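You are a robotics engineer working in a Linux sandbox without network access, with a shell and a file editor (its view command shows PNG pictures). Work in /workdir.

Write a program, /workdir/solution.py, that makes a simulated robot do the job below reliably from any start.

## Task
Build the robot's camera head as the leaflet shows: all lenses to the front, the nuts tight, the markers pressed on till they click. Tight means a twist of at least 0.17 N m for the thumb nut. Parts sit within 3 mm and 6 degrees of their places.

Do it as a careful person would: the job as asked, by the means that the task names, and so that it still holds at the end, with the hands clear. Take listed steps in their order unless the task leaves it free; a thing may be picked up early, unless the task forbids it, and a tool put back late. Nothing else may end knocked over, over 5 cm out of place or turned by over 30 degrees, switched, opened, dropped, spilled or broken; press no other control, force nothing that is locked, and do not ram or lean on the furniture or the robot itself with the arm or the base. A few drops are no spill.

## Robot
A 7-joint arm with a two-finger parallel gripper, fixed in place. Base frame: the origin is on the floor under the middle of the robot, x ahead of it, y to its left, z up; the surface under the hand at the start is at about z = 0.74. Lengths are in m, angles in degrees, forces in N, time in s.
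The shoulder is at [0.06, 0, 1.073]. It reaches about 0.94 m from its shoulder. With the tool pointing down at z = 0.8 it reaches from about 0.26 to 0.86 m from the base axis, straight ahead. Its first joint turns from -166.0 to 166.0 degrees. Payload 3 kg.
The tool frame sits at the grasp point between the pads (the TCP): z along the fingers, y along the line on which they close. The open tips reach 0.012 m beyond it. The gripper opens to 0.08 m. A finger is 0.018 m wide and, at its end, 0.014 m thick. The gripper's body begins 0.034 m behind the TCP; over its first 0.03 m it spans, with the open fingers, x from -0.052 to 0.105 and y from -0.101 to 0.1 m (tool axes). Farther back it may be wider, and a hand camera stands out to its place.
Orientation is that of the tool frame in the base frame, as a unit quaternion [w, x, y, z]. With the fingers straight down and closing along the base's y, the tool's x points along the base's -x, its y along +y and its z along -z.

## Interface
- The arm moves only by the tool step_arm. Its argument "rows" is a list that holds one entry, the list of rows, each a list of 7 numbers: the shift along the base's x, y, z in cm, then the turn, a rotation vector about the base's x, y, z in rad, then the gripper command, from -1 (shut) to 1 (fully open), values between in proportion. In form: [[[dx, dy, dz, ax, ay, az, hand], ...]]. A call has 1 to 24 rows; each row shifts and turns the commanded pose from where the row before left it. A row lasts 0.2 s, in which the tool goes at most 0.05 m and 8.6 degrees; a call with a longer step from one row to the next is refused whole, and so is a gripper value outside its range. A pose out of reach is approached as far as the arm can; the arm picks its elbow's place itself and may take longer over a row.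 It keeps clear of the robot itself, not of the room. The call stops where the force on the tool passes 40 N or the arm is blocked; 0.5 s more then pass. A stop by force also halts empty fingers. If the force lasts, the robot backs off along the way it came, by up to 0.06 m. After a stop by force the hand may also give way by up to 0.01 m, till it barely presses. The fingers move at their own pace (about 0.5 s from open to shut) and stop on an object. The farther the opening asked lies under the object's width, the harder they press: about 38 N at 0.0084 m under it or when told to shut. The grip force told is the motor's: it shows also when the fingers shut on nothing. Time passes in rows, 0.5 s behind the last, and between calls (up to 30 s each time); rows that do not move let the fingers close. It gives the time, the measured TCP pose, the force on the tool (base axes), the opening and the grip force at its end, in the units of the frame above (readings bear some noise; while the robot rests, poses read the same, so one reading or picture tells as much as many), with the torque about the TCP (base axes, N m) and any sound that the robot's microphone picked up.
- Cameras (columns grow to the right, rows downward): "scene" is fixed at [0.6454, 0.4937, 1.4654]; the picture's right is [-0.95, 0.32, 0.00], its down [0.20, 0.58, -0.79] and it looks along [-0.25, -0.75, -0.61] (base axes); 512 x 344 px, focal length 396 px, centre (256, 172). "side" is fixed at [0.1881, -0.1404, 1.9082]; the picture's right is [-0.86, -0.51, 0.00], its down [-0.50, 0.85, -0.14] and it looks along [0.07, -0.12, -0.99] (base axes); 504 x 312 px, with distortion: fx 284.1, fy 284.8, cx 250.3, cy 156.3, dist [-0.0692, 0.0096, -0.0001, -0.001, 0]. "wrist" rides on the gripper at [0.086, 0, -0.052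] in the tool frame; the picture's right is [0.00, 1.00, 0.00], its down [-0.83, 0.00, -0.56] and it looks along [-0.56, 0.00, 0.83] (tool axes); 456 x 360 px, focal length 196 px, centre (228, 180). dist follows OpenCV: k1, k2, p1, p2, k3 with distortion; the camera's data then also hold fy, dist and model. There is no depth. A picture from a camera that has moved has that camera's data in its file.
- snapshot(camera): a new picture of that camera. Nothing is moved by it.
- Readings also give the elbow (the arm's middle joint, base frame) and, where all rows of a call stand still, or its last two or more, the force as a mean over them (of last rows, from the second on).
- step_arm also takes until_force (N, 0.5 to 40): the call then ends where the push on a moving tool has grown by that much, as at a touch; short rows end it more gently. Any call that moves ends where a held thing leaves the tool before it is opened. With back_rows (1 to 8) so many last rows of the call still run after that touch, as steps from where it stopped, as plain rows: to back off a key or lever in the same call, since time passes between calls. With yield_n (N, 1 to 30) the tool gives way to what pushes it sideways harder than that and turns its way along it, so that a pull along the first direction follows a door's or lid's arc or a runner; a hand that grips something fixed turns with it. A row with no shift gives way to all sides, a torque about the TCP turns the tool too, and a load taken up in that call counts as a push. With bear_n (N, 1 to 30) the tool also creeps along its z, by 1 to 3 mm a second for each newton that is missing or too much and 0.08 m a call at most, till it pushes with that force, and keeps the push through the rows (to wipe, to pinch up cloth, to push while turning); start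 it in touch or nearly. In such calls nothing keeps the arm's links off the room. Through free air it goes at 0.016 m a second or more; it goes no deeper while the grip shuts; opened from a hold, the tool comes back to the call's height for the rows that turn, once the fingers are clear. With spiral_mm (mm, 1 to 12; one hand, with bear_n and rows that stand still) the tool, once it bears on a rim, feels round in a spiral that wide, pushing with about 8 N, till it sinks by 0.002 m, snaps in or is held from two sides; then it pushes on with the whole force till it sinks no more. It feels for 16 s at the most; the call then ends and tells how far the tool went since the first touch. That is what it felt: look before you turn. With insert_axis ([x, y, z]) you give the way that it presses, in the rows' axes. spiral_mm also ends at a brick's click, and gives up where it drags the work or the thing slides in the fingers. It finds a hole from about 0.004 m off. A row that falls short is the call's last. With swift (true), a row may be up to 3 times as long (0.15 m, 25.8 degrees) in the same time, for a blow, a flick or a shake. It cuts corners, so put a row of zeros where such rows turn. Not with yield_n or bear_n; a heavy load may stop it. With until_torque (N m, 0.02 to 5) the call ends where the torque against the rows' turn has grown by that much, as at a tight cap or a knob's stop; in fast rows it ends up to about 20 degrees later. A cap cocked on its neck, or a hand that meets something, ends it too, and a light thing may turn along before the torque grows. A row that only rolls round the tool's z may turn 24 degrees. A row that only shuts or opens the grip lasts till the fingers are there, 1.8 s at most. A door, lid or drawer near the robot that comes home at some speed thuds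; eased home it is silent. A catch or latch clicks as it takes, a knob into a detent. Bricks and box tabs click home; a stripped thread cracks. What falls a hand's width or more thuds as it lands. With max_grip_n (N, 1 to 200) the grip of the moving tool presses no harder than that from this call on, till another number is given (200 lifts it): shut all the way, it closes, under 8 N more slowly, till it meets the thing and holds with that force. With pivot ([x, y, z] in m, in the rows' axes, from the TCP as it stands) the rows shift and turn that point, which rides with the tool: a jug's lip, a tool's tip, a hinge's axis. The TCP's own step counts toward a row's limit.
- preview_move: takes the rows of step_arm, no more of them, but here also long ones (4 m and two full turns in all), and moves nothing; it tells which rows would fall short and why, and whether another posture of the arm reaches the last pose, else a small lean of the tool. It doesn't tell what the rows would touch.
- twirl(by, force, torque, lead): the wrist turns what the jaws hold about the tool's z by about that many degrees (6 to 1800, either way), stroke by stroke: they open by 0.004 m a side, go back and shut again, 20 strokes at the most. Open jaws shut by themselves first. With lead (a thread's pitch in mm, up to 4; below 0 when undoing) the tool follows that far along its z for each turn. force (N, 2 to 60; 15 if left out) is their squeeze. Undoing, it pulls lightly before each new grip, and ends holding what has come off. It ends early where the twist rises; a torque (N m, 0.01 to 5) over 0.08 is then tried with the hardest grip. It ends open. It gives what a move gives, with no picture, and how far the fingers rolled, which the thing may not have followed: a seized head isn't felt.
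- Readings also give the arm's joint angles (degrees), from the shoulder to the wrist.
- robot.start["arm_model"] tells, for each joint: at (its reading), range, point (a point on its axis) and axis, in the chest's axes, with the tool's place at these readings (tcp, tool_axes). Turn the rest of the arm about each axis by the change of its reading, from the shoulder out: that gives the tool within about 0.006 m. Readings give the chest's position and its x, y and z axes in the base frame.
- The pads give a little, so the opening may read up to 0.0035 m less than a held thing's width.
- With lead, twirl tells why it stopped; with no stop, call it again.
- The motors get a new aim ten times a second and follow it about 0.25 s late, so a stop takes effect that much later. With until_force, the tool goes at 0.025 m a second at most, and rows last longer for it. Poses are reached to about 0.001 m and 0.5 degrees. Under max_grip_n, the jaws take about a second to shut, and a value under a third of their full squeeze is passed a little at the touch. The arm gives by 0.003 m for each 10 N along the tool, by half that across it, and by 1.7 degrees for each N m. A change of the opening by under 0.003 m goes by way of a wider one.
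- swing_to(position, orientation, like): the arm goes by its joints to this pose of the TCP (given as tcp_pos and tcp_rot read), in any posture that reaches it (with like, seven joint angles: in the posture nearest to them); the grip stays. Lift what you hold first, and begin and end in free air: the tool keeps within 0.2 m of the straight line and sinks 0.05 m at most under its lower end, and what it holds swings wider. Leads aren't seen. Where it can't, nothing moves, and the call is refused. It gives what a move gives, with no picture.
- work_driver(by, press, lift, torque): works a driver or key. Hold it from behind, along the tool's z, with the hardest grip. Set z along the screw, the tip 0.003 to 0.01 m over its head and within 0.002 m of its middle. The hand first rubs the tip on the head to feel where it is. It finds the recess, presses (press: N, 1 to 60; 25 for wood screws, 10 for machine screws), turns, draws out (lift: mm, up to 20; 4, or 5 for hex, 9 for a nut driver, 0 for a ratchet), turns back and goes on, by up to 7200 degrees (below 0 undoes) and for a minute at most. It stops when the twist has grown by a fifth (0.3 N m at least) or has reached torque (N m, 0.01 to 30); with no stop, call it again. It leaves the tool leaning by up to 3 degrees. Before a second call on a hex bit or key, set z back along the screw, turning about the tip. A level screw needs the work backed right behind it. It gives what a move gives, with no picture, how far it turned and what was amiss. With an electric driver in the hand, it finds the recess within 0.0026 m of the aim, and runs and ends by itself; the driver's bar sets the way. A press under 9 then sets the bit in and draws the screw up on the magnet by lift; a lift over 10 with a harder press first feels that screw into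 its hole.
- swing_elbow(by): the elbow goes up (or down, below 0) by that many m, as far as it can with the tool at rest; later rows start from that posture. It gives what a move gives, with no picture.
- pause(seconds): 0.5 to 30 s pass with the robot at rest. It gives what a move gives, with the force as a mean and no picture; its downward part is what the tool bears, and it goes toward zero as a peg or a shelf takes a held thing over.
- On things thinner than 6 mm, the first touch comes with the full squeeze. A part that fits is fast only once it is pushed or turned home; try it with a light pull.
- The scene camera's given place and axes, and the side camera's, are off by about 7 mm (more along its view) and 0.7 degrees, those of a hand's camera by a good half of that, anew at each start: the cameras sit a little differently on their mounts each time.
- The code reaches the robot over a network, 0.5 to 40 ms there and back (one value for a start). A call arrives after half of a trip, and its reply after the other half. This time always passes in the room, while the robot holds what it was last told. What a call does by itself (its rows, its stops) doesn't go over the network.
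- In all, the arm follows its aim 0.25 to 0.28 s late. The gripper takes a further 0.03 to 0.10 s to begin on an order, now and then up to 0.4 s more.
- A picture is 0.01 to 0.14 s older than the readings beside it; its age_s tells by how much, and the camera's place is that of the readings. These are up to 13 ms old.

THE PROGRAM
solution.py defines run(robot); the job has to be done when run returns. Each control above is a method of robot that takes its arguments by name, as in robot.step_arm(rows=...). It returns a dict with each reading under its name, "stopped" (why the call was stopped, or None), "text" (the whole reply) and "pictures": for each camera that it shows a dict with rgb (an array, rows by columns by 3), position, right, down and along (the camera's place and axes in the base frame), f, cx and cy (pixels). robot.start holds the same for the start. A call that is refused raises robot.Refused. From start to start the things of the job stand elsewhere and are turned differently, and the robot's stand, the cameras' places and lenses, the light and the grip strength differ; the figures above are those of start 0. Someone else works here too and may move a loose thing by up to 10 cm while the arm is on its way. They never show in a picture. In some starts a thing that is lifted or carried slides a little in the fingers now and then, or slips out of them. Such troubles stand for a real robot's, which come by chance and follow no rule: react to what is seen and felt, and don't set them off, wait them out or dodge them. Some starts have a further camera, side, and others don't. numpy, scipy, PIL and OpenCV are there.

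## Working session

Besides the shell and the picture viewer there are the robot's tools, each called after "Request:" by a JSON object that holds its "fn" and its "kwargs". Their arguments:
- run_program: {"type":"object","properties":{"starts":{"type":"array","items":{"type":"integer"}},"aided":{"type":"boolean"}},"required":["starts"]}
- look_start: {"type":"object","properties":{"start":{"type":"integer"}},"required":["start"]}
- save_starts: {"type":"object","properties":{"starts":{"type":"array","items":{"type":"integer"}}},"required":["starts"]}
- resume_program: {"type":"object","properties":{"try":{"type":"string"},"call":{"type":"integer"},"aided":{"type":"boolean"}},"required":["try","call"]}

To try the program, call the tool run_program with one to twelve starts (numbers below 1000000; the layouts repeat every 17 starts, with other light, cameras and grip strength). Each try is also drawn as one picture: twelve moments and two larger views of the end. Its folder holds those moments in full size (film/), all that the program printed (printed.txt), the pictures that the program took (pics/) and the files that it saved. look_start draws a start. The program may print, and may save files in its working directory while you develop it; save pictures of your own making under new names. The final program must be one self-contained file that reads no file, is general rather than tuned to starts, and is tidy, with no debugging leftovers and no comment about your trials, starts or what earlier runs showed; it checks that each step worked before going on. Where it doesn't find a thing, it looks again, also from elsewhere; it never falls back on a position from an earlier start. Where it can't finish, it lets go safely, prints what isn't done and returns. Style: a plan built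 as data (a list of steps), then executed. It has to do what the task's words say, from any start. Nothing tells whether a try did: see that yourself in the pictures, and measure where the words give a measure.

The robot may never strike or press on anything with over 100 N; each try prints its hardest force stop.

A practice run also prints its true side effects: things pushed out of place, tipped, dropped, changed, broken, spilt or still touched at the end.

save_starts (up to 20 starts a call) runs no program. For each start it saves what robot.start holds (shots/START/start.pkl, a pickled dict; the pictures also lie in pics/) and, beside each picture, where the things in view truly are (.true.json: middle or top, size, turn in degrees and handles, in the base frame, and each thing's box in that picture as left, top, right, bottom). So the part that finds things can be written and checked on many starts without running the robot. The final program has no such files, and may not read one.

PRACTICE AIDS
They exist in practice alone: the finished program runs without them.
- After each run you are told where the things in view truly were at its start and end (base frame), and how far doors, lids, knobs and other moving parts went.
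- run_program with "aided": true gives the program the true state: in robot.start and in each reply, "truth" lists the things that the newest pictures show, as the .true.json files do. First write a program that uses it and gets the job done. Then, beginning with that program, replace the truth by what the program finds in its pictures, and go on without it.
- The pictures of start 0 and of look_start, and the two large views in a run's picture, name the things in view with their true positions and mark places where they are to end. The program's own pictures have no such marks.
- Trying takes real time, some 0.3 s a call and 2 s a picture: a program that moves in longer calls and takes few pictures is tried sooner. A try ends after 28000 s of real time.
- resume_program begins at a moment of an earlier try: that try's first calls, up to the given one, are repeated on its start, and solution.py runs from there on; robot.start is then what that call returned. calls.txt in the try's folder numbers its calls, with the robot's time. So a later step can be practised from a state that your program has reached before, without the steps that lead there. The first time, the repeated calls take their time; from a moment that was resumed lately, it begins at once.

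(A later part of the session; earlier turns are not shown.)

View /workdir/v/a.png

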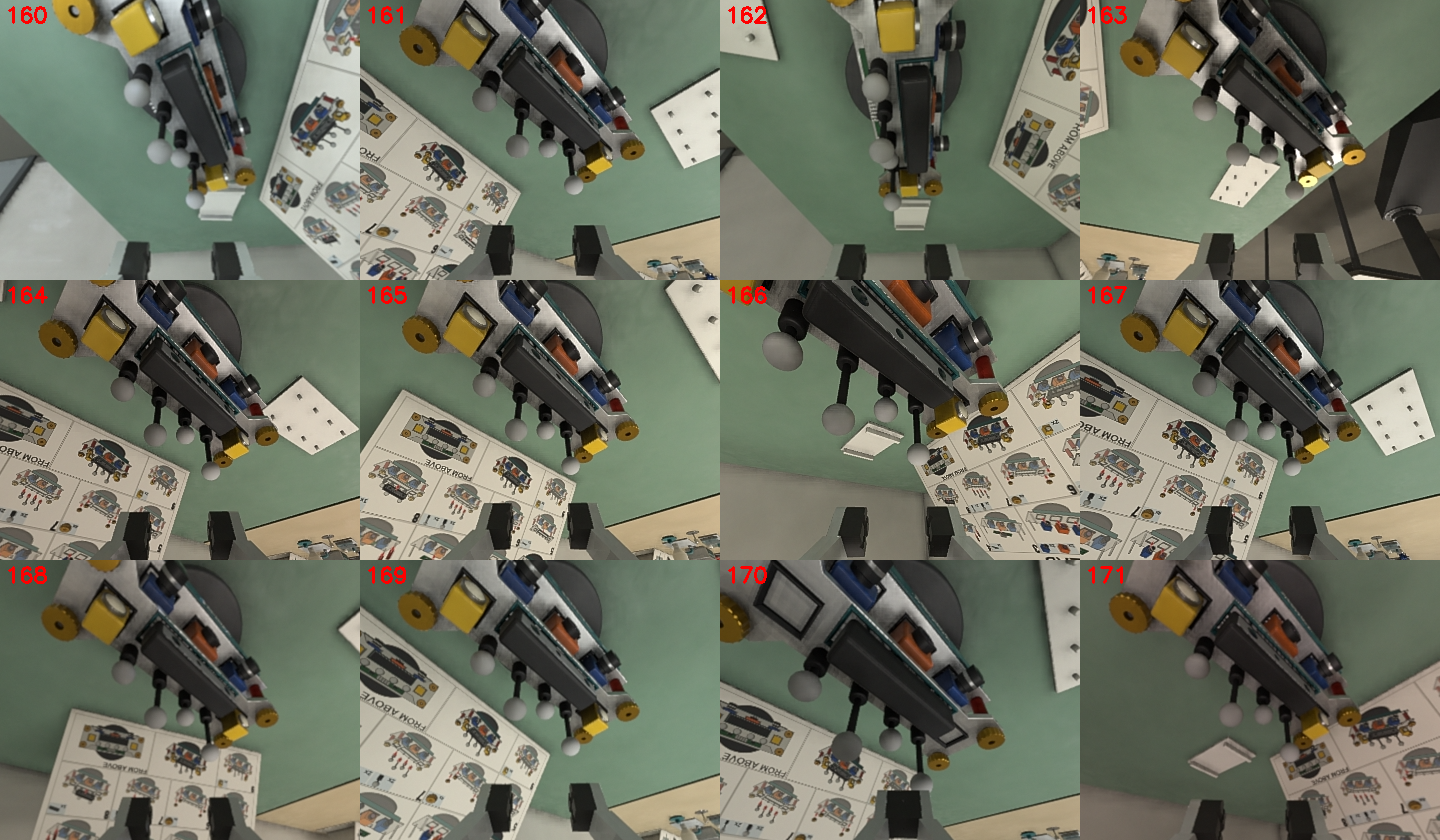

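```bash
cd /workdir && sed -n 135,185p src/h_job.py; sed -n 175,262p src/g_eyes.py; grep -n "snapshot" runs/042_start170/calls.txt | awk '{print $1,$2,$3,$4,$5}' | tr '\n' ';' | cut -c1-6000
```

```text
        if missing:
            raise Mishap("not found: " + ", ".join(kind.name for kind in missing))
        both, = bench.all(PLATE_ON_STAND)
        bench.things.remove(both)
        bench.things += [Thing(STAND, both.pose), Thing(TOP_PLATE, both.pose @ at(z=RAILS))]
        self.checked.append(step.name)

    def examine(self, thing):
        """Looks at a part from its sides till it is clear how it lies and which side is its front."""
        bench, views = self.bench, []
        screens = [other for other in bench.present(thing) if other.kind.big and thing.tumbled]
        front = heading(spot_under(thing.kind, thing.pose)) + 90
        front += 180 * (abs(wrap(front - azimuth(thing.middle))) > 90)
        for aside in (-45, 45, 135, -135) if thing.tumbled else (0, 180, 90, -90):
            tilt = 40 if thing.tumbled or thing.kind is SENSOR else 15
            views.append(self.view_of(thing.middle, front + aside, tilt, 110 + 600 * thing.kind.model.radius, screens))
            if not thing.tumbled and not bench.follow(thing, views[-1]):
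                views = views[-1:]
            best, *others = bench.ways(thing, views, ASKEW if thing.tumbled else FLAT)
            thing.shift(best.pose)
            if len(views) > 2 * thing.tumbled and all(best.evidence > other.evidence + CLEAR_LEAD for other in others):
                break
        doubtful = thing.tumbled and (best.evidence < CLEAR_LEAD or bench.taken(thing.kind, best.pose, thing))
        thing.examined = best.quality > SURE and not doubtful
        thing.lost = not thing.examined
        if thing.lost:
            raise Mishap(f"the {thing.kind.name} can't be made out")
        if thing.tumbled:
            bench.review(views, thing)

    def surveys(self, thing):
        """Ever wider looks for a thing, each as views, their middle and their reach. Some go under the base's deck."""
        bench = self.bench
        middle = np.r_[thing.middle[:2], bench.table]
        for half in (0.16, 0.3):
            yield [self.view_of(middle, azimuth(middle) + aside, 15, 150 + 700 * half)
                   for aside in (-100, 0, 100)], middle, half
        for base, x in itertools.product(bench.all(BASE) * (not thing.kind.big), (-95, 95)):
            nook, inward = apply(base.pose, np.array([x, 0, 0]) * MM), heading(base.pose) + 180 * (x > 0)
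            yield [self.view_of(nook + 8 * MM * UP, inward + aside, 60, 150, [base])
                   for aside in (-70, 0, 70)], nook, 0.08
        yield self.sweep(), middle, 0.9

    def seek(self, thing):
        """Looks for a lost thing round the place where it was, then all over the table."""
        bench, last, refuted = self.bench, thing.pose, []
        for views, middle, half in self.surveys(thing):
            found = bench.strays(thing, views, middle, half) if thing.tumbled and half < 0.5 else []
            for sighting in sorted(found + bench.find(thing, views, middle, half), key=lambda way: -way.quality)[:4]:
                if sighting.quality > 0.6 * SURE and all(apart(sighting.pose, pose)[0] > 30 for pose in refuted):
                    thing.shift(sighting.pose)
        quality = result.support * likeness(kind.model, result.pose, views, others) * min(1, result.length / 30)
        return Sighting(quality, kind, kind.turned_like(result.pose, pose), result.length * (result.support - 0.45))

    def taken(self, kind, pose, thing=None):
        """Whether the place is off the table, or filled by something that is known."""
        points = apply(pose, kind.skin[::max(1, len(kind.skin) // 200)])
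        for other, place in self.others(pose, thing):
            local, corners = apply(inverse(place), points), other.model.corners
            filled = ((local > corners.min(0) - MM) & (local < corners.max(0) + MM)).all(1)
            if filled.any() and other.ledge and not (kind.big and thing is None):
                filled = other.model.contains(local, MM)
            if filled.mean() > 0.25:
                return True
        return self.inside_table(points.mean(0)) < 0

    def grounded(self, kind, pose):
        """The pose, raised or lowered till a small part stands on the table or on the big thing that lies there."""
        if kind.big:
            return pose
        over = apply(pose, kind.body) * [1, 1, 0] + 2 * UP
        rays = unit(np.array([(x, y, -250) for x in (-1, 1) for y in (-1, 1)]))
        runs = [thing.kind.model.cast(apply(inverse(thing.pose), over), rays @ thing.pose[:3, :3])[0]
                for thing in self.present() if thing.kind.ledge]
        return on_floor(kind, pose, max([self.table] + [2 - np.sort(run)[2] for run in runs]))

    def strays(self, thing, views, middle, half):
        """Sightings round a point, at any height and angle, in which the thing explains what nothing else does."""
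        def on_table(view, pixels):
            return self.inside_table(view.on_level(pixels, self.table)) > 0.01

        kind, others, poses = thing.kind, [(other.kind.model, other.pose) for other in self.present(thing)], []
        for pose in rummage(kind.model, [Surprise(view, others, on_table) for view in views], middle, half, self.table):
            if not any(within(kind, pose, better, 5, 15) for better in poses):
                poses.append(pose)
        found = [self.match(kind, pose, views, thing, ADRIFT) for pose in poses[:6]]
        return [sighting for sighting in found if not self.taken(kind, sighting.pose, thing)]

    def ways(self, thing, views, free):
        """How well the ways in which the thing might lie there fit the views, the best first. A tie keeps the old."""
        def merit(way):
            return way.evidence + CLEAR_LEAD / 3 * (thing.tumbled and within(kind, way.pose, thing.pose, 8, 25))

        kind, sightings, found = thing.kind, [], []
        poses = [thing.pose @ alike for alike in kind.lookalikes + [PERCHED] * (kind is SENSOR and thing.seated)]
        if thing.tumbled:
            spot = spot_under(kind, thing.pose)
            poses += [self.grounded(kind, spot @ turn("z", yaw) @ rest)
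                      for rest in rests(kind) for yaw in range(0, 360, 90) if not kind.big]
            sightings = self.strays(thing, views, thing.middle, 0.04) if len(views) > 1 else []
        sightings += [self.match(kind, pose, views, thing, free) for pose in poses]
        for sighting in sorted(sightings, key=merit, reverse=True):
            if not any(within(kind, sighting.pose, better.pose, 8, 25) for better in found):
                found.append(sighting)
        return found

    # ---- searching

    def evidence(self, views, middle, half, floor):
        """The evidence over a level, open to a search but for what is off the table or behind the leaflet."""
        evidence = Evidence(views, middle, half, floor, 4 * MM, LEVELS)
        evidence.open = self.inside_table(evidence.places) > 0
        for leaflet in self.all(LEAFLET):
            local = (evidence.places - leaflet.pose[:2, 3]) @ leaflet.pose[:2, :2]
            evidence.open &= (np.abs(local[:, 0]) > 0.21) | (local[:, 1] < 0)
        return evidence

    def floors(self, views, middle, half, ledges):
        """The evidence over the table round a point, and over such ledges there."""
        near = [thing for thing in self.present() if thing.kind in ledges
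                and np.linalg.norm((thing.middle - middle)[:2]) < half + thing.kind.model.radius]
        return [self.evidence(views, middle, half, self.table)] + [
            self.evidence(views, thing.middle, thing.kind.model.radius + 0.02, thing.pose[2, 3] + thing.kind.ledge * MM)
            for thing in near]

    def sightings(self, kind, floors, views, thing=None, tumbled=False):
        """The free places at which the views may show such a thing, the likeliest first."""
        found, highest = [], np.inf if tumbled or kind.big else self.table + (TRAY_TOP + 1) * MM
        for number, evidence in itertools.product(range(len(rests(kind)) if tumbled else 1), floors):
            rest, model = rests(kind)[number], rest_models(kind)[number]
            step = 3 if kind is LEAFLET else 6 if model.radius > 0.05 else 15
            turns = range(0, kind.period if abs(rest[2, 2]) > 0.5 else 360, step)
            poses = (self.grounded(kind, spot @ rest) for _, spot in search(model, evidence, turns, 24))
            poses = (pose for pose in poses if pose[2, 3] < highest and not self.taken(kind, pose, thing))
            for pose in itertools.islice(poses, 3 if kind.big or number else 9):
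                near = nearest_views(views, kind.model, pose, 4)
                matches = [self.match(kind, pose @ alike, near, thing, spans=(5, 3, 1.5), most=120)
                           for alike in kind.lookalikes[:1 if number else None] if near]
                found += sorted(matches, key=lambda sighting: sighting.evidence)[-1:]
2:2 1.4 s snapshot ;4:4 2.9 s snapshot ;6:6 4.3 s snapshot ;8:8 5.7 s snapshot ;10:10 7.0 s snapshot ;12:12 8.5 s snapshot ;14:14 10.9 s snapshot ;16:16 12.3 s snapshot ;18:18 13.8 s snapshot ;20:20 15.2 s snapshot ;22:22 16.7 s snapshot ;24:24 18.2 s snapshot ;27:27 27.7 s snapshot ;29:29 30.8 s snapshot ;31:31 33.1 s snapshot ;34:34 36.7 s snapshot ;36:36 38.6 s snapshot ;38:38 45.9 s snapshot ;47:47 90.7 s snapshot ;51:51 94.3 s snapshot ;56:56 102.0 s snapshot ;61:61 108.0 s snapshot ;65:65 119.6 s snapshot ;69:69 129.7 s snapshot ;73:73 133.7 s snapshot ;78:78 142.1 s snapshot ;85:85 154.6 s snapshot ;89:89 164.0 s snapshot ;93:93 168.4 s snapshot ;98:98 176.7 s snapshot ;105:105 201.0 s snapshot ;110:110 211.6 s snapshot ;114:114 215.3 s snapshot ;120:120 223.0 s snapshot ;122:122 226.3 s snapshot ;124:124 229.7 s snapshot ;127:127 238.0 s snapshot ;131:131 245.3 s snapshot ;135:135 252.4 s snapshot ;139:139 269.6 s snapshot ;143:143 274.1 s snapshot ;150:150 286.7 s snapshot ;152:152 287.8 s snapshot ;159:159 312.5 s snapshot ;163:163 320.1 s snapshot ;167:167 323.6 s snapshot ;172:172 329.6 s snapshot ;179:179 342.9 s snapshot ;183:183 349.2 s snapshot ;187:187 353.5 s snapshot ;191:191 358.6 s snapshot ;198:198 371.6 s snapshot ;202:202 378.7 s snapshot ;206:206 382.6 s snapshot ;210:210 387.2 s snapshot ;216:216 399.1 s snapshot ;221:221 412.2 s snapshot ;225:225 416.0 s snapshot ;231:231 426.7 s snapshot ;237:237 438.5 s snapshot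 ;240:240 444.3 s snapshot ;242:242 448.4 s snapshot ;244:244 452.1 s snapshot ;246:246 458.5 s snapshot ;249:249 465.2 s snapshot ;253:253 469.5 s snapshot ;257:257 475.1 s snapshot ;263:263 484.3 s snapshot ;267:267 492.9 s snapshot ;271:271 496.9 s snapshot ;275:275 503.0 s snapshot ;280:280 509.7 s snapshot ;283:283 511.9 s snapshot ;325:325 747.9 s snapshot ;329:329 751.9 s snapshot ;333:333 756.8 s snapshot ;338:338 763.0 s snapshot ;340:340 764.4 s snapshot ;369:369 933.9 s snapshot ;373:373 937.7 s snapshot ;377:377 942.8 s snapshot ;384:384 957.1 s snapshot ;387:387 960.2 s snapshot ;408:408 1122.8 s snapshot ;412:412 1127.0 s snapshot ;418:418 1135.0 s snapshot ;421:421 1138.1 s snapshot ;424:424 1143.5 s snapshot ;428:428 1157.3 s snapshot ;432:432 1166.2 s snapshot ;436:436 1176.7 s snapshot ;440:440 1187.5 s snapshot ;444:444 1192.3 s snapshot ;449:449 1204.6 s snapshot ;456:456 1218.3 s snapshot ;460:460 1226.8 s snapshot ;464:464 1236.2 s snapshot ;468:468 1247.9 s snapshot ;472:472 1251.4 s snapshot ;477:477 1262.0 s snapshot ;484:484 1276.4 s snapshot ;488:488 1285.0 s snapshot ;492:492 1294.5 s snapshot ;496:496 1306.6 s snapshot ;500:500 1310.2 s snapshot ;504:504 1315.7 s snapshot ;511:511 1339.9 s snapshot ;514:514 1343.0 s snapshot ;544:544 1521.5 s snapshot ;548:548 1525.7 s snapshot ;552:552 1530.7 s snapshot ;557:557 1537.5 s snapshot ;561:561 1547.8 s snapshot ;565:565 1551.6 s snapshot ;570:570 1560.9 s snapshot ;573:573 1564.4 s snapshot ;576:576 1567.2 s snapshot ;579:579 1569.5 s snapshot ;585:585 1581.0 s snapshot ;589:589 1584.7 s snapshot ;594:594 1592.1 s snapshot ;599:599 1598.6 s snapshot ;603:603 1605.6 s snapshot ;607:607 1609.3 s snapshot ;612:612 1617.9 s snapshot ;617:617 1624.8 s snapshot ;621:621 1632.6 s snapshot ;625:625 1646.5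 s snapshot ;629:629 1658.3 s snapshot ;633:633 1669.3 s snapshot ;637:637 1672.9 s snapshot ;642:642 1684.4 s snapshot ;651:651 1696.7 s snapshot ;660:660 1710.0 s snapshot ;664:664 1716.6 s snapshot ;667:667 1721.5 s snapshot ;671:671 1727.5 s snapshot ;684:684 1779.5 s snapshot ;687:687 1787.8 s snapshot ;690:690 1801.4 s snapshot ;705:705 1858.1 s snapshot ;708:708 1866.2 s snapshot ;711:711 1879.6 s snapshot ;723:723 1932.2 s snapshot ;726:726 1940.8 s snapshot ;730:730 1956.1 s snapshot ;745:745 2012.8 s snapshot ;749:749 2021.4 s snapshot ;753:753 2036.9 s snapshot ;768:768 2093.0 s snapshot ;771:771 2101.5 s snapshot ;774:774 2113.8 s snapshot ;786:786 2162.1 s snapshot ;788:788 2168.9 s snapshot ;791:791 2181.4 s snapshot ;804:804 2233.2 s snapshot ;807:807 2241.5 s snapshot ;810:810 2255.1 s snapshot ;
```

```bash
cd /workdir && cat dev/sh.py dev/pm.py dev/rl.py; sed -n 600,760p runs/042_start170/calls.txt | cut -c1-150
```

```text
import sys
exec(open('dev/rl.py').read())
def show(run,ns,s=1.4,cols=3,nxt=0,draw=True):
    ims=[]
    for n in ns:
        v=look(run,n); im=cv2.resize(v.rgb.clip(0,255).astype('u1')[...,::-1],None,fx=s,fy=s,interpolation=cv2.INTER_CUBIC)
        try: b=bench_of(state(run,n+nxt))
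        except Exception: b=bench_of(state(run,n))
        for t in b.things if draw else []:
            if t.kind is LEAFLET or t.lost: continue
            o=visible_outline(v,t.kind.model,t.pose,[(x.kind.model,x.pose) for x in b.things if x is not t and not x.lost],most=120)
            for q in v.project(apply(t.pose,o.points)): cv2.circle(im,tuple(np.round((q+.5)*s*8-4).astype(int)),5,(0,255,255),-1,shift=3)
        cv2.putText(im,str(n),(5,22),0,.8,(0,0,255),2); ims.append(im)
    ims+=[ims[0]*0]*(-len(ims)%cols); cv2.imwrite('v/a.png',np.vstack([np.hstack(ims[i:i+cols]) for i in range(0,len(ims),cols)]))
if __name__=='__main__':
    a=sys.argv[2:]; o=dict(x.split('=') for x in a if '=' in x); ns=[int(x) for x in a if '=' not in x]
    show(sys.argv[1],ns,s=float(o.get('s',1.2)),cols=int(o.get('cols',min(3,len(ns)))),nxt=int(o.get('nxt',0)),draw=int(o.get('draw',1)))
import sys,glob,cv2,numpy as np
run=sys.argv[1]; a=[x for x in sys.argv[2:] if '=' not in x]; o=dict(x.split('=') for x in sys.argv[2:] if '=' in x)
F=sorted(glob.glob('/workdir/runs/%s/pics/*.png'%run),key=lambda f:int(f.split('/')[-1].split('_')[0]))
sel=[]
for x in a:
    lo,hi=(map(int,x.split('-')) if '-' in x else (int(x),int(x)))
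    sel+=[f for f in F if lo<=int(f.split('/')[-1].split('_')[0])<=hi]
s=float(o.get('s',1)); cols=int(o.get('cols',3)); I=[]
for f in sel:
    im=cv2.resize(cv2.imread(f),(int(456*s),int(360*s)),interpolation=cv2.INTER_CUBIC if s>1 else cv2.INTER_AREA); cv2.putText(im,f.split('/')[-1].split('_')[0],(3,14),0,.5,(0,255,255),1); I.append(im)
while len(I)%cols: I.append(0*I[0])
cv2.imwrite('/workdir/v/a.png',np.vstack([np.hstack(I[i:i+cols]) for i in range(0,len(I),cols)])); print(len(sel))
"""offline access to traced runs"""
exec(open('dev/lib.py').read())
import types,os
KINDS={k:v for k,v in globals().items() if isinstance(v,Kind)}
def state(run,n,what='look'): return pickle.load(open('runs/%s/%s_%0*d.pkl'%(run,what,3 if what=='look' else 2,n),'rb'))
def bench_of(s):
    b=Bench(types.SimpleNamespace(pose=s['tool'],width=s['width'])); b.table,b.gain,b.correction,b.outline=s['table'],s['gain'],s['correction'],s['outline'].reshape(-1,2)
    b.things=[Thing(KINDS[k],p) for k,p,_,_ in s['things']]
    for t,(k,p,h,flags) in zip(b.things,s['things']):
        if isinstance(flags,dict): t.__dict__.update(flags)
        if h is not None: t.put(p,b.arm if h=='arm' else b.things[h])
    b.first_place=s.get('first',b.things[0].middle if b.things else None)
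    return b
def look(run,n,cal=None):
    s=state(run,n); cal=cal or s; T=s['told']
    d=dict(rgb=cv2.imdecode(s['png'],1),position=T[:3,3],right=T[:3,0],down=T[:3,1],along=T[:3,2],f=s['focal'][0],cx=s['centre'][0]+.5,cy=s['centre'][1]+.5)
    v=View(d).balanced(cal["gain"],cal["correction"]); v.blockers=[(hand_in_view(round(s["width"])),s["tool"])]; v.number=n; v.tool=s['tool']; return v
def show(run,ns,kinds=None,s=2,cols=3,out='v/a.png',nxt=0):
    ims=[]
    for n in ns:
        v=look(run,n); b=bench_of(state(run,n+nxt)); im=cv2.resize(v.rgb.clip(0,255).astype('u1')[...,::-1],None,fx=s,fy=s,interpolation=cv2.INTER_CUBIC)
        for t in b.things:
            if t.kind is LEAFLET or (kinds is not None and t.kind not in kinds): continue
            o=visible_outline(v,t.kind.model,t.pose,b.neighbours(t.kind,t.pose,[t]),most=600)
            for q in v.project(apply(t.pose,o.points)): cv2.circle(im,tuple(np.round((q+.5)*s*8-4).astype(int)),4,(0,255,255),-1,shift=3)
        cv2.putText(im,str(n),(5,22),0,.8,(0,0,255),2); ims.append(im)
    ims+=[ims[0]*0]*(-len(ims)%cols); cv2.imwrite(out,np.vstack([np.hstack(ims[i:i+cols]) for i in range(0,len(ims),cols)]))
600 1599.9 s step_arm
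601 1601.4 s swing_to
602 1605.5 s step_arm
603 1605.6 s snapshot
604 1606.6 s step_arm
605 1608.3 s step_arm
606 1609.2 s step_arm
607 1609.3 s snapshot
608 1610.7 s step_arm
609 1613.4 s step_arm
610 1615.2 s swing_to
611 1617.9 s step_arm
612 1617.9 s snapshot
613 1619.6 s step_arm
614 1621.7 s step_arm
615 1623.0 s step_arm
616 1624.8 s step_arm
617 1624.8 s snapshot
618 1626.4 s step_arm
619 1628.0 s swing_to
620 1632.5 s step_arm
621 1632.6 s snapshot
622 1637.7 s step_arm
623 1640.5 s swing_to
624 1646.5 s step_arm
625 1646.5 s snapshot
626 1649.4 s step_arm
627 1653.6 s swing_to
628 1658.2 s step_arm
629 1658.3 s snapshot
630 1661.4 s step_arm
631 1663.4 s swing_to
632 1669.3 s step_arm
633 1669.3 s snapshot
634 1670.3 s step_arm
635 1671.9 s step_arm
636 1672.8 s step_arm
637 1672.9 s snapshot
638 1674.3 s step_arm
639 1677.3 s step_arm
640 1680.3 s swing_to
641 1684.3 s step_arm
642 1684.4 s snapshot
643 1686.1 s step_arm
644 1687.8 s step_arm
645 1688.5 s step_arm
646 1691.3 s step_arm
647 1693.4 s step_arm
648 1694.4 s step_arm
649 1695.3 s step_arm
650 1696.7 s step_arm
651 1696.7 s snapshot
652 1698.3 s step_arm
653 1700.2 s step_arm
654 1700.9 s step_arm
655 1703.8 s step_arm
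656 1706.0 s step_arm
657 1707.1 s step_arm
658 1708.2 s step_arm
659 1710.0 s step_arm
660 1710.0 s snapshot
661 1711.9 s step_arm
662 1715.4 s swing_to
663 1716.5 s step_arm
664 1716.6 s snapshot
665 1719.2 s swing_to
666 1721.4 s swing_to
667 1721.5 s snapshot
668 1723.9 s swing_to
669 1726.0 s swing_to
670 1727.5 s step_arm
671 1727.5 s snapshot
672 1732.8 s step_arm
673 1756.3 s step_arm
674 1763.3 s swing_to
675 1765.7 s step_arm
676 1767.6 s step_arm
677 1769.6 s step_arm
678 1770.3 s step_arm
679 1772.1 s step_arm
680 1773.8 s step_arm
681 1775.3 s step_arm
682 1777.4 s swing_to
683 1779.5 s swing_to
684 1779.5 s snapshot
685 1785.4 s swing_to
686 1787.8 s swing_to
687 1787.8 s snapshot
688 1799.5 s swing_to
689 1801.3 s step_arm
690 1801.4 s snapshot
691 1832.1 s step_arm
692 1833.4 s step_arm
693 1835.0 s swing_to
694 1836.8 s swing_to
695 1839.2 s step_arm
696 1841.1 s step_arm
697 1844.1 s step_arm
698 1844.9 s step_arm
699 1846.6 s step_arm
700 1848.4 s step_arm
701 1849.7 s step_arm
702 1851.9 s swing_to
703 1854.0 s swing_to
704 1858.0 s swing_to
705 1858.1 s snapshot
706 1863.9 s swing_to
707 1866.2 s swing_to
708 1866.2 s snapshot
709 1877.7 s swing_to
710 1879.6 s step_arm
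711 1879.6 s snapshot
712 1910.1 s step_arm
713 1911.2 s step_arm
714 1912.9 s swing_to
715 1916.3 s step_arm
716 1918.2 s step_arm
717 1920.2 s step_arm
718 1920.9 s step_arm
719 1922.7 s step_arm
720 1924.4 s step_arm
721 1926.0 s step_arm
722 1932.2 s swing_to
723 1932.2 s snapshot
724 1938.5 s swing_to
725 1940.7 s swing_to
726 1940.8 s snapshot
727 1952.4 s swing_to
728 1954.2 s swing_to
729 1956.1 s step_arm
730 1956.1 s snapshot
731 1986.9 s step_arm
732 1988.2 s step_arm
733 1991.4 s swing_to
734 1994.7 s swing_to
735 1997.1 s step_arm
736 1999.1 s step_arm
737 2001.0 s step_arm
738 2001.8 s step_arm
739 2003.5 s step_arm
740 2005.3 s step_arm
741 2006.7 s step_arm
742 2008.8 s swing_to
743 2010.7 s swing_to
744 2012.7 s swing_to
745 2012.8 s snapshot
746 2017.5 s swing_to
747 2019.4 s swing_to
748 2021.3 s swing_to
749 2021.4 s snapshot
750 2033.1 s swing_to
751 2035.0 s swing_to
752 2036.8 s step_arm
753 2036.9 s snapshot
754 2067.6 s step_arm
755 2068.9 s step_arm
756 2070.6 s swing_to
757 2072.4 s swing_to
758 2074.9 s step_arm
759 2076.8 s step_arm
760 2078.7 s step_arm
```

```bash
cd /workdir && ls runs/042_start170/pics | grep png | awk -F_ '$1>=655 && $1<=740' | tr '\n' ' '; python dev/pm.py 042_start170 660-735 cols=4 s=0.9
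```

```text
658_wrist.png 662_wrist.png 667_wrist.png 672_wrist.png 676_wrist.png 680_wrist.png 685_wrist.png 689_wrist.png 693_wrist.png 698_wrist.png 707_wrist.png 716_wrist.png 720_wrist.png 723_wrist.png 727_wrist.png 14
```

View /workdir/v/a.png

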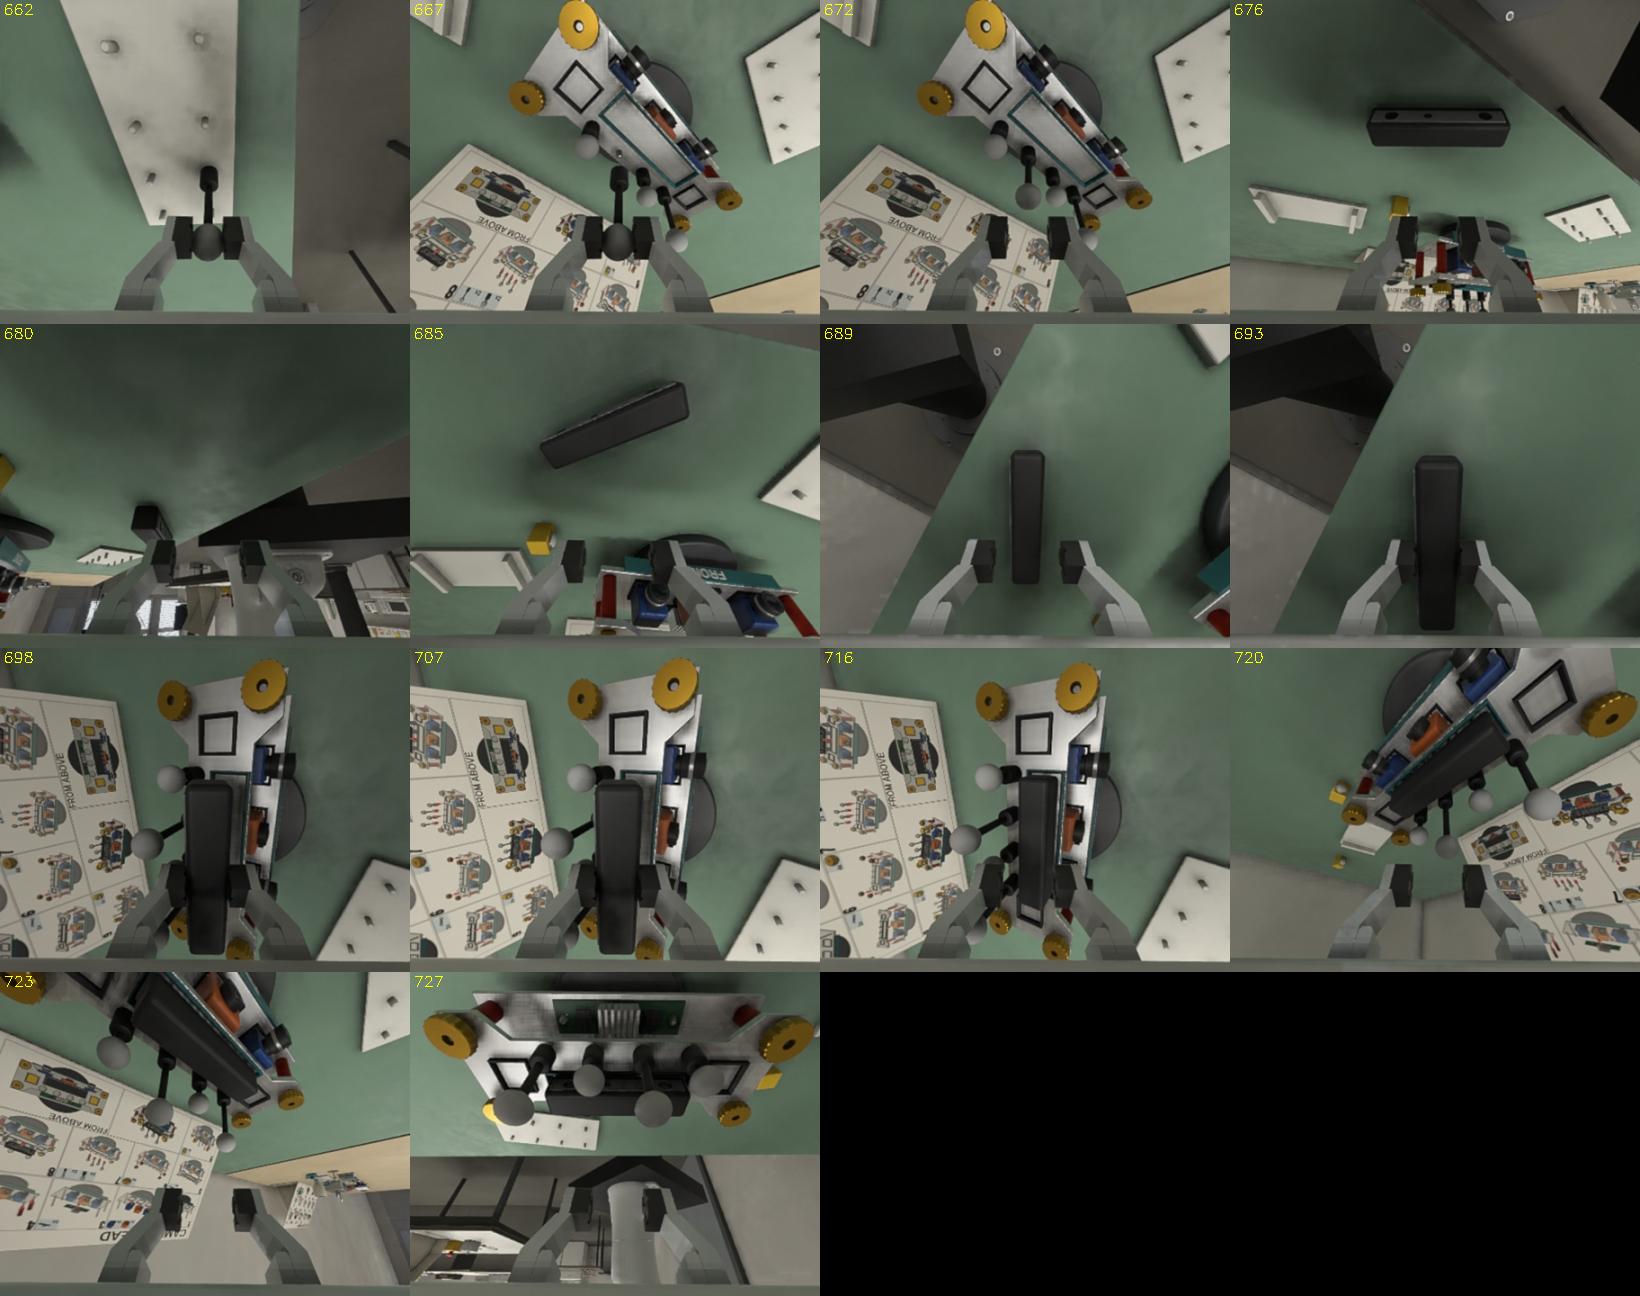

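```bash
cd /workdir && sed -n 1,134p src/h_job.py; sed -n 186,470p src/h_job.py
```

```text
# ---------------------------------------------------------------- the work

SWEEPS = [((0.36, 0.62), 1.05), ((0.5, 0.3), 1.08), ((0.68, 0.42), 1.07)]
SUNK, CATCH = 2.4, 4.0
TIGHT = 0.215


class Worker:
    """Finds, takes and fits the parts."""

    def __init__(self, robot):
        self.arm = Arm(robot)
        self.bench = Bench(self.arm)
        self.bench.learn_table([View(robot.start["pictures"]["scene"])])
        self.sweeps, self.overviews, self.checked = itertools.cycle(SWEEPS), [], []
        self.held = self.pinch = None

    def done(self):
        """The names of the steps whose work still stands."""
        return self.checked + [name for thing in self.bench.things for name in thing.steps]

    # ---- getting about

    def boxes(self):
        """The hand and what it holds."""
        boxes = hand_boxes(max(self.arm.width, self.arm.opening))
        if self.held:
            corners = apply(self.held.local, self.held.kind.model.corners) / MM
            boxes = np.vstack([boxes, [np.c_[corners.min(0), corners.max(0)]]])
        return boxes

    def glide(self, goal):
        """Goes straight to a pose near the work, feeling for anything in the way."""
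        if not self.arm.move(goal, until_force=8):
            raise Mishap("the hand met something on its way")

    def travel(self, *goals):
        """Goes to the first pose to which it finds a way: straight if that is short and clear, else over everything."""
        arm, room, boxes = self.arm, self.bench.room(), self.boxes()
        for goal in goals:
            need = min(room.clearance(pose, boxes, 12.0) for pose in (arm.pose, goal)) - 2
            near = np.linalg.norm((goal - arm.pose)[:2, 3]) < 40 * MM and apart(goal, arm.pose)[1] < 12
            if near and passable(straight(arm.pose, goal, 10 * MM), boxes, room, need):
                break
            path = plan_way(arm.pose, goal, boxes, room, self.bench.tallest() + 16 * MM)
            if path is not None:
                self.cross(path, boxes, room)
                break
        else:
            self.bench.shunned += goals[:1]
            raise Mishap("there is no clear way")
        if max(apart(arm.pose, goal)) > 2:
            self.glide(goal)

    def cross(self, path, boxes, room):
        """Rises to a path of postures and follows it: in swings where these are clear too, else row by row."""
        arm, top = self.arm, reached(path[0])
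        if apart(arm.pose, top)[0] > 2 and not arm.move(top, 15 * MM):
            raise Mishap("the hand was stopped as it rose")
        for stretch in legs(path):
            way = swing_path(arm.joints, stretch[-1])
            if not (passable(map(reached, way), boxes, room, 9.0) and all(arm.swing(leg[-1]) for leg in legs(way))):
                arm.aim = arm.pose
                corners = itertools.pairwise([arm.pose, *map(reached, stretch)])
                if not arm.follow([pose for a, b in corners for pose in straight(a, b)]):
                    raise Mishap("the hand was stopped on its way")

    def stand_clear(self):
        bearing = np.clip(azimuth(self.arm.pose[:3, 3]), -90, 90)
        self.travel(*(tool_pose(polar(r, bearing, z), bearing) for r, z in ((0.42, 1.06), (0.36, 1.12), (0.5, 1.15))))

    def view_of(self, point, bearing, tilt, distance, screens=()):
        """Goes where the camera sees the point well and takes a picture."""
        poses = vantages(point, bearing, tilt, distance, self.boxes(), self.bench.room(), screens)
        self.travel(*itertools.islice(poses, 12))
        return self.bench.look()

    def sweep(self):
        """Pictures of the table from high arcs round the robot, other ones each time."""
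        arm, bench, views = self.arm, self.bench, []
        if arm.pose[2, 3] < 1.02:
            self.stand_clear()
        rings, z = next(self.sweeps)
        for ring in rings:
            inside = [a for a in range(-160, 161, 2)
                      if bench.inside_table(polar(max(ring, 0.6), a, 0)) > 0.13] or [-30, 30]
            bearings = np.linspace(inside[0], inside[-1], 2 + (inside[-1] - inside[0]) // 22)
            here = azimuth(arm.pose[:3, 3])
            for bearing in bearings[::1 if abs(here - bearings[0]) < abs(here - bearings[-1]) else -1]:
                joints, strain = posture(tool_pose(polar(ring, bearing, z), bearing, -15))
                if strain < 4 and arm.swing(joints):
                    views.append(bench.look())
        bench.learn_table(views)
        return views

    # ---- getting to know the table

    def find_base(self, step):
        """Finds the base and uses it to learn the camera's exact place and the table's height."""
        bench, far = self.bench, self.sweep()
        bench.learn_colours(far)
        bench.things = []
        if bench.take_stock([LEAFLET, BASE], bench.balanced(far), 0.15):
            raise Mishap("the base or the leaflet is not to be seen")
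        base, = bench.all(BASE)
        near = [self.view_of(base.middle, azimuth(base.middle) + aside, tilt, 200)
                for aside, tilt in ((-60, 48), (0, -8), (60, 22), (120, 48), (180, 22), (240, -8))]
        if not (bench.calibrate(base, near, far)
                and bench.calibrate(base, near, far, self.feel_deck(base) - DECK * MM)):
            raise Mishap("the views of the base do not agree")
        bench.things, self.overviews = [base], bench.balanced(far + near)
        self.checked.append(step.name)

    def feel_deck(self, base):
        """The height of the base's deck, as the fingertips feel it."""
        arm = self.arm
        arm.grip(4)
        above = plumb(apply(base.pose, np.array([0, 25, DECK + TIPS + 8]) * MM), 4, self.bench.room())
        self.travel(above)
        missed = arm.follow([shifted(above, -z * MM * UP) for z in range(1, 17)], until_force=2)
        height = arm.pose[2, 3] - TIPS * MM
        arm.move(shifted(above, 20 * MM * UP))
        if missed:
            raise Mishap("the base is not where it seemed to be")
        return height

    def find_parts(self, step):
        """Takes stock of all that the plan needs. A further try has new views and also looks for fallen parts."""
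        bench, views, self.overviews = self.bench, self.overviews, []
        parts = [other.kind for other in PLAN if other.action == "fit" and other.kind is not TOP_PLATE]
        wanted = [LEAFLET, BASE, TRAY, PLATE_ON_STAND, *parts]
        missing = bench.take_stock(wanted, views or self.sweep(), tumbled=not views)
                    thing.lost = False
                    with contextlib.suppress(Mishap):
                        return self.examine(thing)
                    thing.shift(last)
                    thing.lost = True
                    refuted.append(sighting.pose)
            thing.tumbled |= not thing.kind.big
        raise Mishap(f"the {thing.kind.name} is nowhere to be seen")

    def seek_the_lost(self):
        for thing in self.bench.things * 2:
            if thing.lost:
                self.seek(thing)

    # ---- taking and setting down

    def choose(self, kind, seat):
        """The loose part of this kind that has fallen, or else the one that is easiest to bring to the seat."""
        def effort(thing):
            return -1 if thing.tumbled else plan_direct(kind, thing.pose, seat, self.bench.room(thing)).cost

        return min((thing for thing in self.bench.all(kind) if not thing.seated), key=effort)

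    def make_out(self, thing):
        """Makes sure of how a part lies, where that is in doubt."""
        if not thing.examined and (thing.tumbled or len(thing.kind.lookalikes) > 1):
            self.examine(thing)
        self.seek_the_lost()

    def fetch(self, thing, seat, tilt):
        """Takes a part in a grasp that suits the seat. Returns the one of all like poses in which it is to go there."""
        bench, kind = self.bench, thing.kind
        for _ in range(6):
            self.make_out(thing)
            spots = bench.free_spots(thing, kind.model.radius)
            route = plan_next(kind, thing.pose, seat @ tilt, bench.room(thing), spots)
            if route.cost == np.inf:
                self.nudge(thing, seat)
                raise Mishap(f"there was no way to grip the {kind.name}")
            if self.pick(thing, route):
                if route.final:
                    return route.place.pose
                self.set_down(route.place.pose)
        raise Mishap(f"the {kind.name} does not come to lie as it should")

    def nudge(self, thing, seat):
        """Works a part into its seat if it is nearly there. Else pushes it to more room, or the base off it."""
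        bench, kind = self.bench, thing.kind
        base, = bench.all(BASE)
        nearly = within(kind, thing.pose, seat, 10, 30)
        home = [(apply(seat, kind.body) - apply(thing.pose, kind.body)) * [1, 1, 0]] if nearly else []
        thing.come_loose(thing.pose)
        if not (self.push(thing, home, 5) or nearly and self.drag(thing, seat)
                or self.push(thing, bench.free_shifts(thing), 5)):
            self.push(base, bench.shifts_off(base, thing), 28, 8)

    def drag(self, thing, seat):
        """Rests the fingertips on a part's highest edge and draws it to its seat. Tells if there was a way."""
        arm, room, corners = self.arm, self.bench.room(thing), apply(thing.pose, thing.kind.model.corners)
        ridge = corners[corners[:, 2] > corners[:, 2].max() - 1.5 * MM].mean(0)
        start, shift = plumb(ridge + TIPS * MM * UP, SHUT, room), (seat - thing.pose)[:3, 3] * [1, 1, 0]
        if posture(start)[1] + crowding(start, UP, SHUT, room) == np.inf:
            return False
        arm.grip(SHUT)
        self.travel(shifted(start, 10 * MM * UP))
        if not arm.move(shifted(start, -5 * MM * UP), MM, until_force=2):
            line = straight(arm.aim, shifted(arm.aim, shift + 3 * MM * unit(shift)), MM / 2)
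            arm.follow(line, bear_n=3, insert_axis=[0, 0, -1])
            thing.shift(seat)
        arm.move(shifted(arm.pose, HOVER * MM * UP), 6 * MM)
        return True

    def push(self, thing, shifts, force, tries=1):
        """Gives the thing one of the shifts with the fingertips, with this force at most. Tells if there was a way."""
        arm, bench, whole = self.arm, self.bench, self.bench.whole(thing)
        cost, start, end = plan_push(whole, shifts, bench.room(*whole))
        if cost < np.inf:
            arm.grip(SHUT)
            self.travel(shifted(start, HOVER * MM * UP))
            bench.shunned.append(start)
            self.glide(start)
            for _ in range(tries):
                if arm.move(end, MM, until_force=force):
                    break
            arm.move(shifted(arm.pose, -4 * MM * unit((end - start)[:3, 3])))
            thing.shift(shifted(thing.pose, (arm.pose - start)[:3, 3] * [1, 1, 0]))
            arm.move(shifted(arm.pose, HOVER * MM * UP), 6 * MM)
            if thing.kind.big:
                bench.follow(thing, self.view_of(thing.middle, azimuth(thing.middle), 15, 220))
        return cost < np.inf

    def pick(self, thing, route):
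        """Grips and lifts the thing, unless a last look shows that something has moved."""
        arm, bench = self.arm, self.bench
        thing.put(route.pick.pose)
        grasp, line = inverse(thing.pose) @ route.pick.tool, way_out(thing.pose)
        arm.opening = route.pick.opening
        self.travel(shifted(route.pick.tool, HOVER * MM * line))
        if abs(arm.width - arm.opening) > 2:
            arm.grip(arm.opening)
        view = bench.look()
        try:
            if not bench.follow(thing, view) or bench.notice(view, thing):
                return False
            thing.examined, tool = False, thing.pose @ grasp
            self.glide(shifted(tool, 25 * MM * line))
            self.glide(tool)
            arm.grip(0)
            widest = route.grasp.width + 3 if route.final else route.pick.opening - 4
            if not route.grasp.width - 5 < arm.width < widest:
                raise Mishap(f"the fingers missed the {thing.kind.name}")
        except Mishap:
            bench.shunned.append(thing.pose @ grasp)
            if not thing.lost:
                thing.come_loose(thing.pose)
            raise
        view = bench.look()
        guesses = [thing.pose] + [arm.pose @ inverse(route.grasp.tool)] * (not route.final)
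        seen = max((bench.match(thing.kind, guess, [view], thing) for guess in guesses), key=lambda way: way.quality)
        thing.put(seen.pose if seen.quality > SURE else guesses[-1], arm)
        self.held, self.pinch = thing, route.grasp.middle
        arm.move(shifted(arm.pose, HOVER * MM * line), 10 * MM)
        return True

    def check_hold(self, view):
        """Finds out how the held part has slid between the pads or swung on them. Tells whether it has stayed put."""
        thing, closing = self.held, self.arm.pose[:3, 1]
        level = unit(np.cross(closing, UP))
        pivot = frame(apply(thing.pose, self.pinch), np.c_[level, closing, np.cross(level, closing)])
        swivels = thing.kind in (SHORT_MARKER, LONG_MARKER)

        def seen(slide, free):
            guess = pivot @ slide @ inverse(pivot) @ thing.pose
            return self.bench.match(thing.kind, guess, [view], thing, free, pivot=pivot)

        still, best = seen(np.eye(4), slack()), seen(np.eye(4), slack(0, 0, 5, 8 * swivels, 8))
        if best.quality < GOOD:
            swings = [turn(axis, angle) for axis in ("xy" if swivels else "y") for angle in (0, -10, 10, -22, 22)]
            slides = [at(z=-drop) @ swing for drop in (0, 5, 10) for swing in swings]
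            slid = max((seen(slide, slack(1, 0, 5, 8 * swivels, 8)) for slide in slides), key=lambda way: way.quality)
            best = slid if slid.quality > best.quality + 0.15 else best
        if best.quality < SURE / 2:
            raise Mishap(f"the {thing.kind.name} has slid far in the fingers")
        if best.quality < still.quality + 0.2 or np.less(apart(best.pose, thing.pose), (2.2, 7)).all():
            return True
        thing.put(best.pose, self.arm)
        return False

    def lower(self, goal, force, beyond=3.0):
        """Lowers the held part till it bears on something. Tells how many mm it stays above the goal."""
        tool = goal @ inverse(self.held.local)
        heights = np.arange(self.arm.pose[2, 3] - tool[2, 3] - 2.2 * MM, -beyond * MM, -2.2 * MM)
        self.arm.aim = self.arm.pose
        self.arm.follow([shifted(tool, z * UP) for z in [*heights, -beyond * MM]], until_force=force)
        return self.short_of(goal)

    def short_of(self, goal):
        return (self.held.pose - goal)[2, 3] / MM

    def let_go(self, pose, host=None):
        """Opens the fingers and draws them back from the part, which is then taken to have this pose."""
        thing, self.held = self.held, None
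        line = way_out(thing.pose)
        thing.put(pose, host)
        self.arm.grip(self.arm.width + 1 + RELEASE)
        self.arm.move(shifted(self.arm.aim, HOVER * MM * line), 6 * MM)

    def set_down(self, goal, anyhow=False):
        """Puts the held part on the table, or if need be on whatever it meets there."""
        kind, tool = self.held.kind, goal @ inverse(self.held.local)
        self.travel(shifted(tool, 30 * MM * UP))
        with contextlib.suppress(Mishap):
            self.check_hold(self.bench.look())
        goal = on_floor(kind, tool @ self.held.local, self.bench.table)
        spare = self.bench.room().headroom(goal @ inverse(self.held.local), hand_boxes(self.arm.width))
        if self.lower(goal, 3, min(3.0, spare - 1)) > 12 and not anyhow:
            self.bench.shunned.append(tool)
            raise Mishap(f"something lies where the {kind.name} was to be put down")
        self.let_go(settled(kind, goal, self.bench.table))

    def put_aside(self):
        """Puts the held part on a free spot as it is, to be taken anew."""
        thing, room, boxes = self.held, self.bench.room(), self.boxes()
        spots = self.bench.free_spots(thing, min(thing.kind.model.radius, 0.04))
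        for spot, yaw in itertools.product(spots, (0, 180, 90, -90, 45, -45, 135, -135)):
            turned = turn("z", azimuth(spot) + yaw - heading(self.arm.pose)) @ frame(rotation=thing.pose[:3, :3])
            goal = on_floor(thing.kind, shifted(turned, spot), self.bench.table)
            tool = shifted(goal @ inverse(thing.local), 10 * MM * UP)
            cost = posture(tool)[1] + crowding(tool, UP, self.arm.width + RELEASE, room)
            if cost < np.inf and room.gap(tool, boxes) > 8:
                self.set_down(goal, anyhow=True)
                return thing.come_loose(thing.pose)
        raise Mishap(f"there is no place to put the {thing.kind.name} down")

    # ---- the ways to fit a part

    def set_in(self, goal):
        for sunk in (SUNK / 2, SUNK):
            if self.lower(goal, 4) < sunk:
                return True
            self.arm.bear(8, spiral_mm=4)
        return self.short_of(goal) < SUNK

    def tip_in(self, goal):
        """Stands the part on its front edge and presses that against the rim, so that the back can sink in."""
        if not self.set_in(goal):
            return False
        arm, forward = self.arm, unit(-goal[:3, 1] * [1, 1, 0])
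        arm.move(shifted(arm.pose, 1.8 * MM * UP))
        if arm.move(shifted(arm.aim, 11 * MM * forward), 0.5 * MM, until_force=3):
            return False
        arm.bear(3, forward)
        return self.lower(shifted(self.held.pose, -self.short_of(goal) * MM * UP), 4) < SUNK

    def slip_on(self, goal):
        """Slides the part down its pin with little force. With no click, a look tells whether it is on the pin."""
        arm = self.arm
        arm.clicked = False
        if self.lower(goal, 3) > CATCH:
            arm.bear(5, spiral_mm=3)
        if not arm.clicked:
            self.check_hold(self.bench.look())
        return arm.clicked or apart(self.held.pose, goal)[0] < CATCH

    def line_up(self, step, host, seat):
        """Brings the held part just over its seat on the host."""
        def entry():
            return shifted(host.pose @ seat, (step.entry + 4) * MM * UP) @ inverse(self.held.local)

        for _ in range(4):
            self.travel(shifted(entry(), 20 * MM * way_out(host.pose @ seat)) @ at(y=step.aside))
            view = self.bench.look()
            if not self.check_hold(view):
                tool = host.pose @ seat @ inverse(self.held.local)
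                if posture(tool)[1] + crowding(tool, UP, self.arm.width, self.bench.room()) == np.inf:
                    raise Mishap(f"the {step.kind.name} has slid too far in the fingers")
            elif self.bench.follow(host, view):
                break
        if step.aside:
            self.arm.move(shifted(entry(), 20 * MM * UP))
        self.glide(entry())

    def install(self, thing, step, host):
        seat = inverse(host.pose) @ self.fetch(thing, host.pose @ step.seat, step.tilt)
        for _ in range(3):
            self.line_up(step, host, seat)
            if getattr(self, step.way)(host.pose @ seat):
                return self.let_go(host.pose @ seat @ inverse(step.tilt), host.root)
            self.arm.move(shifted(self.arm.pose, (step.entry + 5) * MM * UP), 5 * MM)
        raise Mishap(f"the {step.kind.name} would not go in")

    def withstands(self, nut):
        """Grips the nut hard and turns it slowly. Tells whether it bears the twist that makes it tight."""
        arm, opening = self.arm, self.arm.width
        try:
            arm.grip(0)
            if abs(arm.width - nut.kind.grips[0].width) > 4:
                raise Mishap("the thumb nut is not on its stud")
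        except Mishap:
            nut.come_loose(nut.pose, lost=True)
            raise
        twists = [0.0]
        while len(twists) <= 20 and np.mean(twists[-2:]) < TIGHT and arm.follow([arm.aim @ turn("z", 2.5)]):
            twists.append(arm.reply["torque"][2])
        arm.grip(opening)
        return np.mean(twists[-2:]) >= TIGHT

    def misplaced(self, things, host):
        """Looks at fitted parts from three sides. Returns those that are out of place, and how they seem to lie."""
        bench, middle = self.bench, np.mean([thing.middle for thing in things], axis=0)
        distance = 190 if len(things) > 1 else 110 + 600 * things[0].kind.model.radius
        views = [self.view_of(middle, heading(host.pose) + 90 + aside, 40, distance) for aside in (-45, 45, 180)]
        bench.follow(host, views[-1])
        host.shift(bench.match(host.kind, host.pose, views, host).pose)
        seen = {thing: bench.ways(thing, views, ASKEW)[0] for thing in things}
        return {thing: best for thing, best in seen.items()
                if best.quality < SURE or not within(thing.kind, best.pose, thing.pose, 2.4, 5.5)}

    def check_seat(self, thing, host):
        """Takes a close look at a fitted part. If it is not in its place, it counts as loose again."""
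        for seen in self.misplaced([thing], host).values():
            plain = seen.quality > GOOD and not within(thing.kind, seen.pose, thing.pose, 6, 10)
            thing.come_loose(seen.pose)
            thing.examined = plain
            raise Mishap(f"the {thing.kind.name} does not sit in its place")
```

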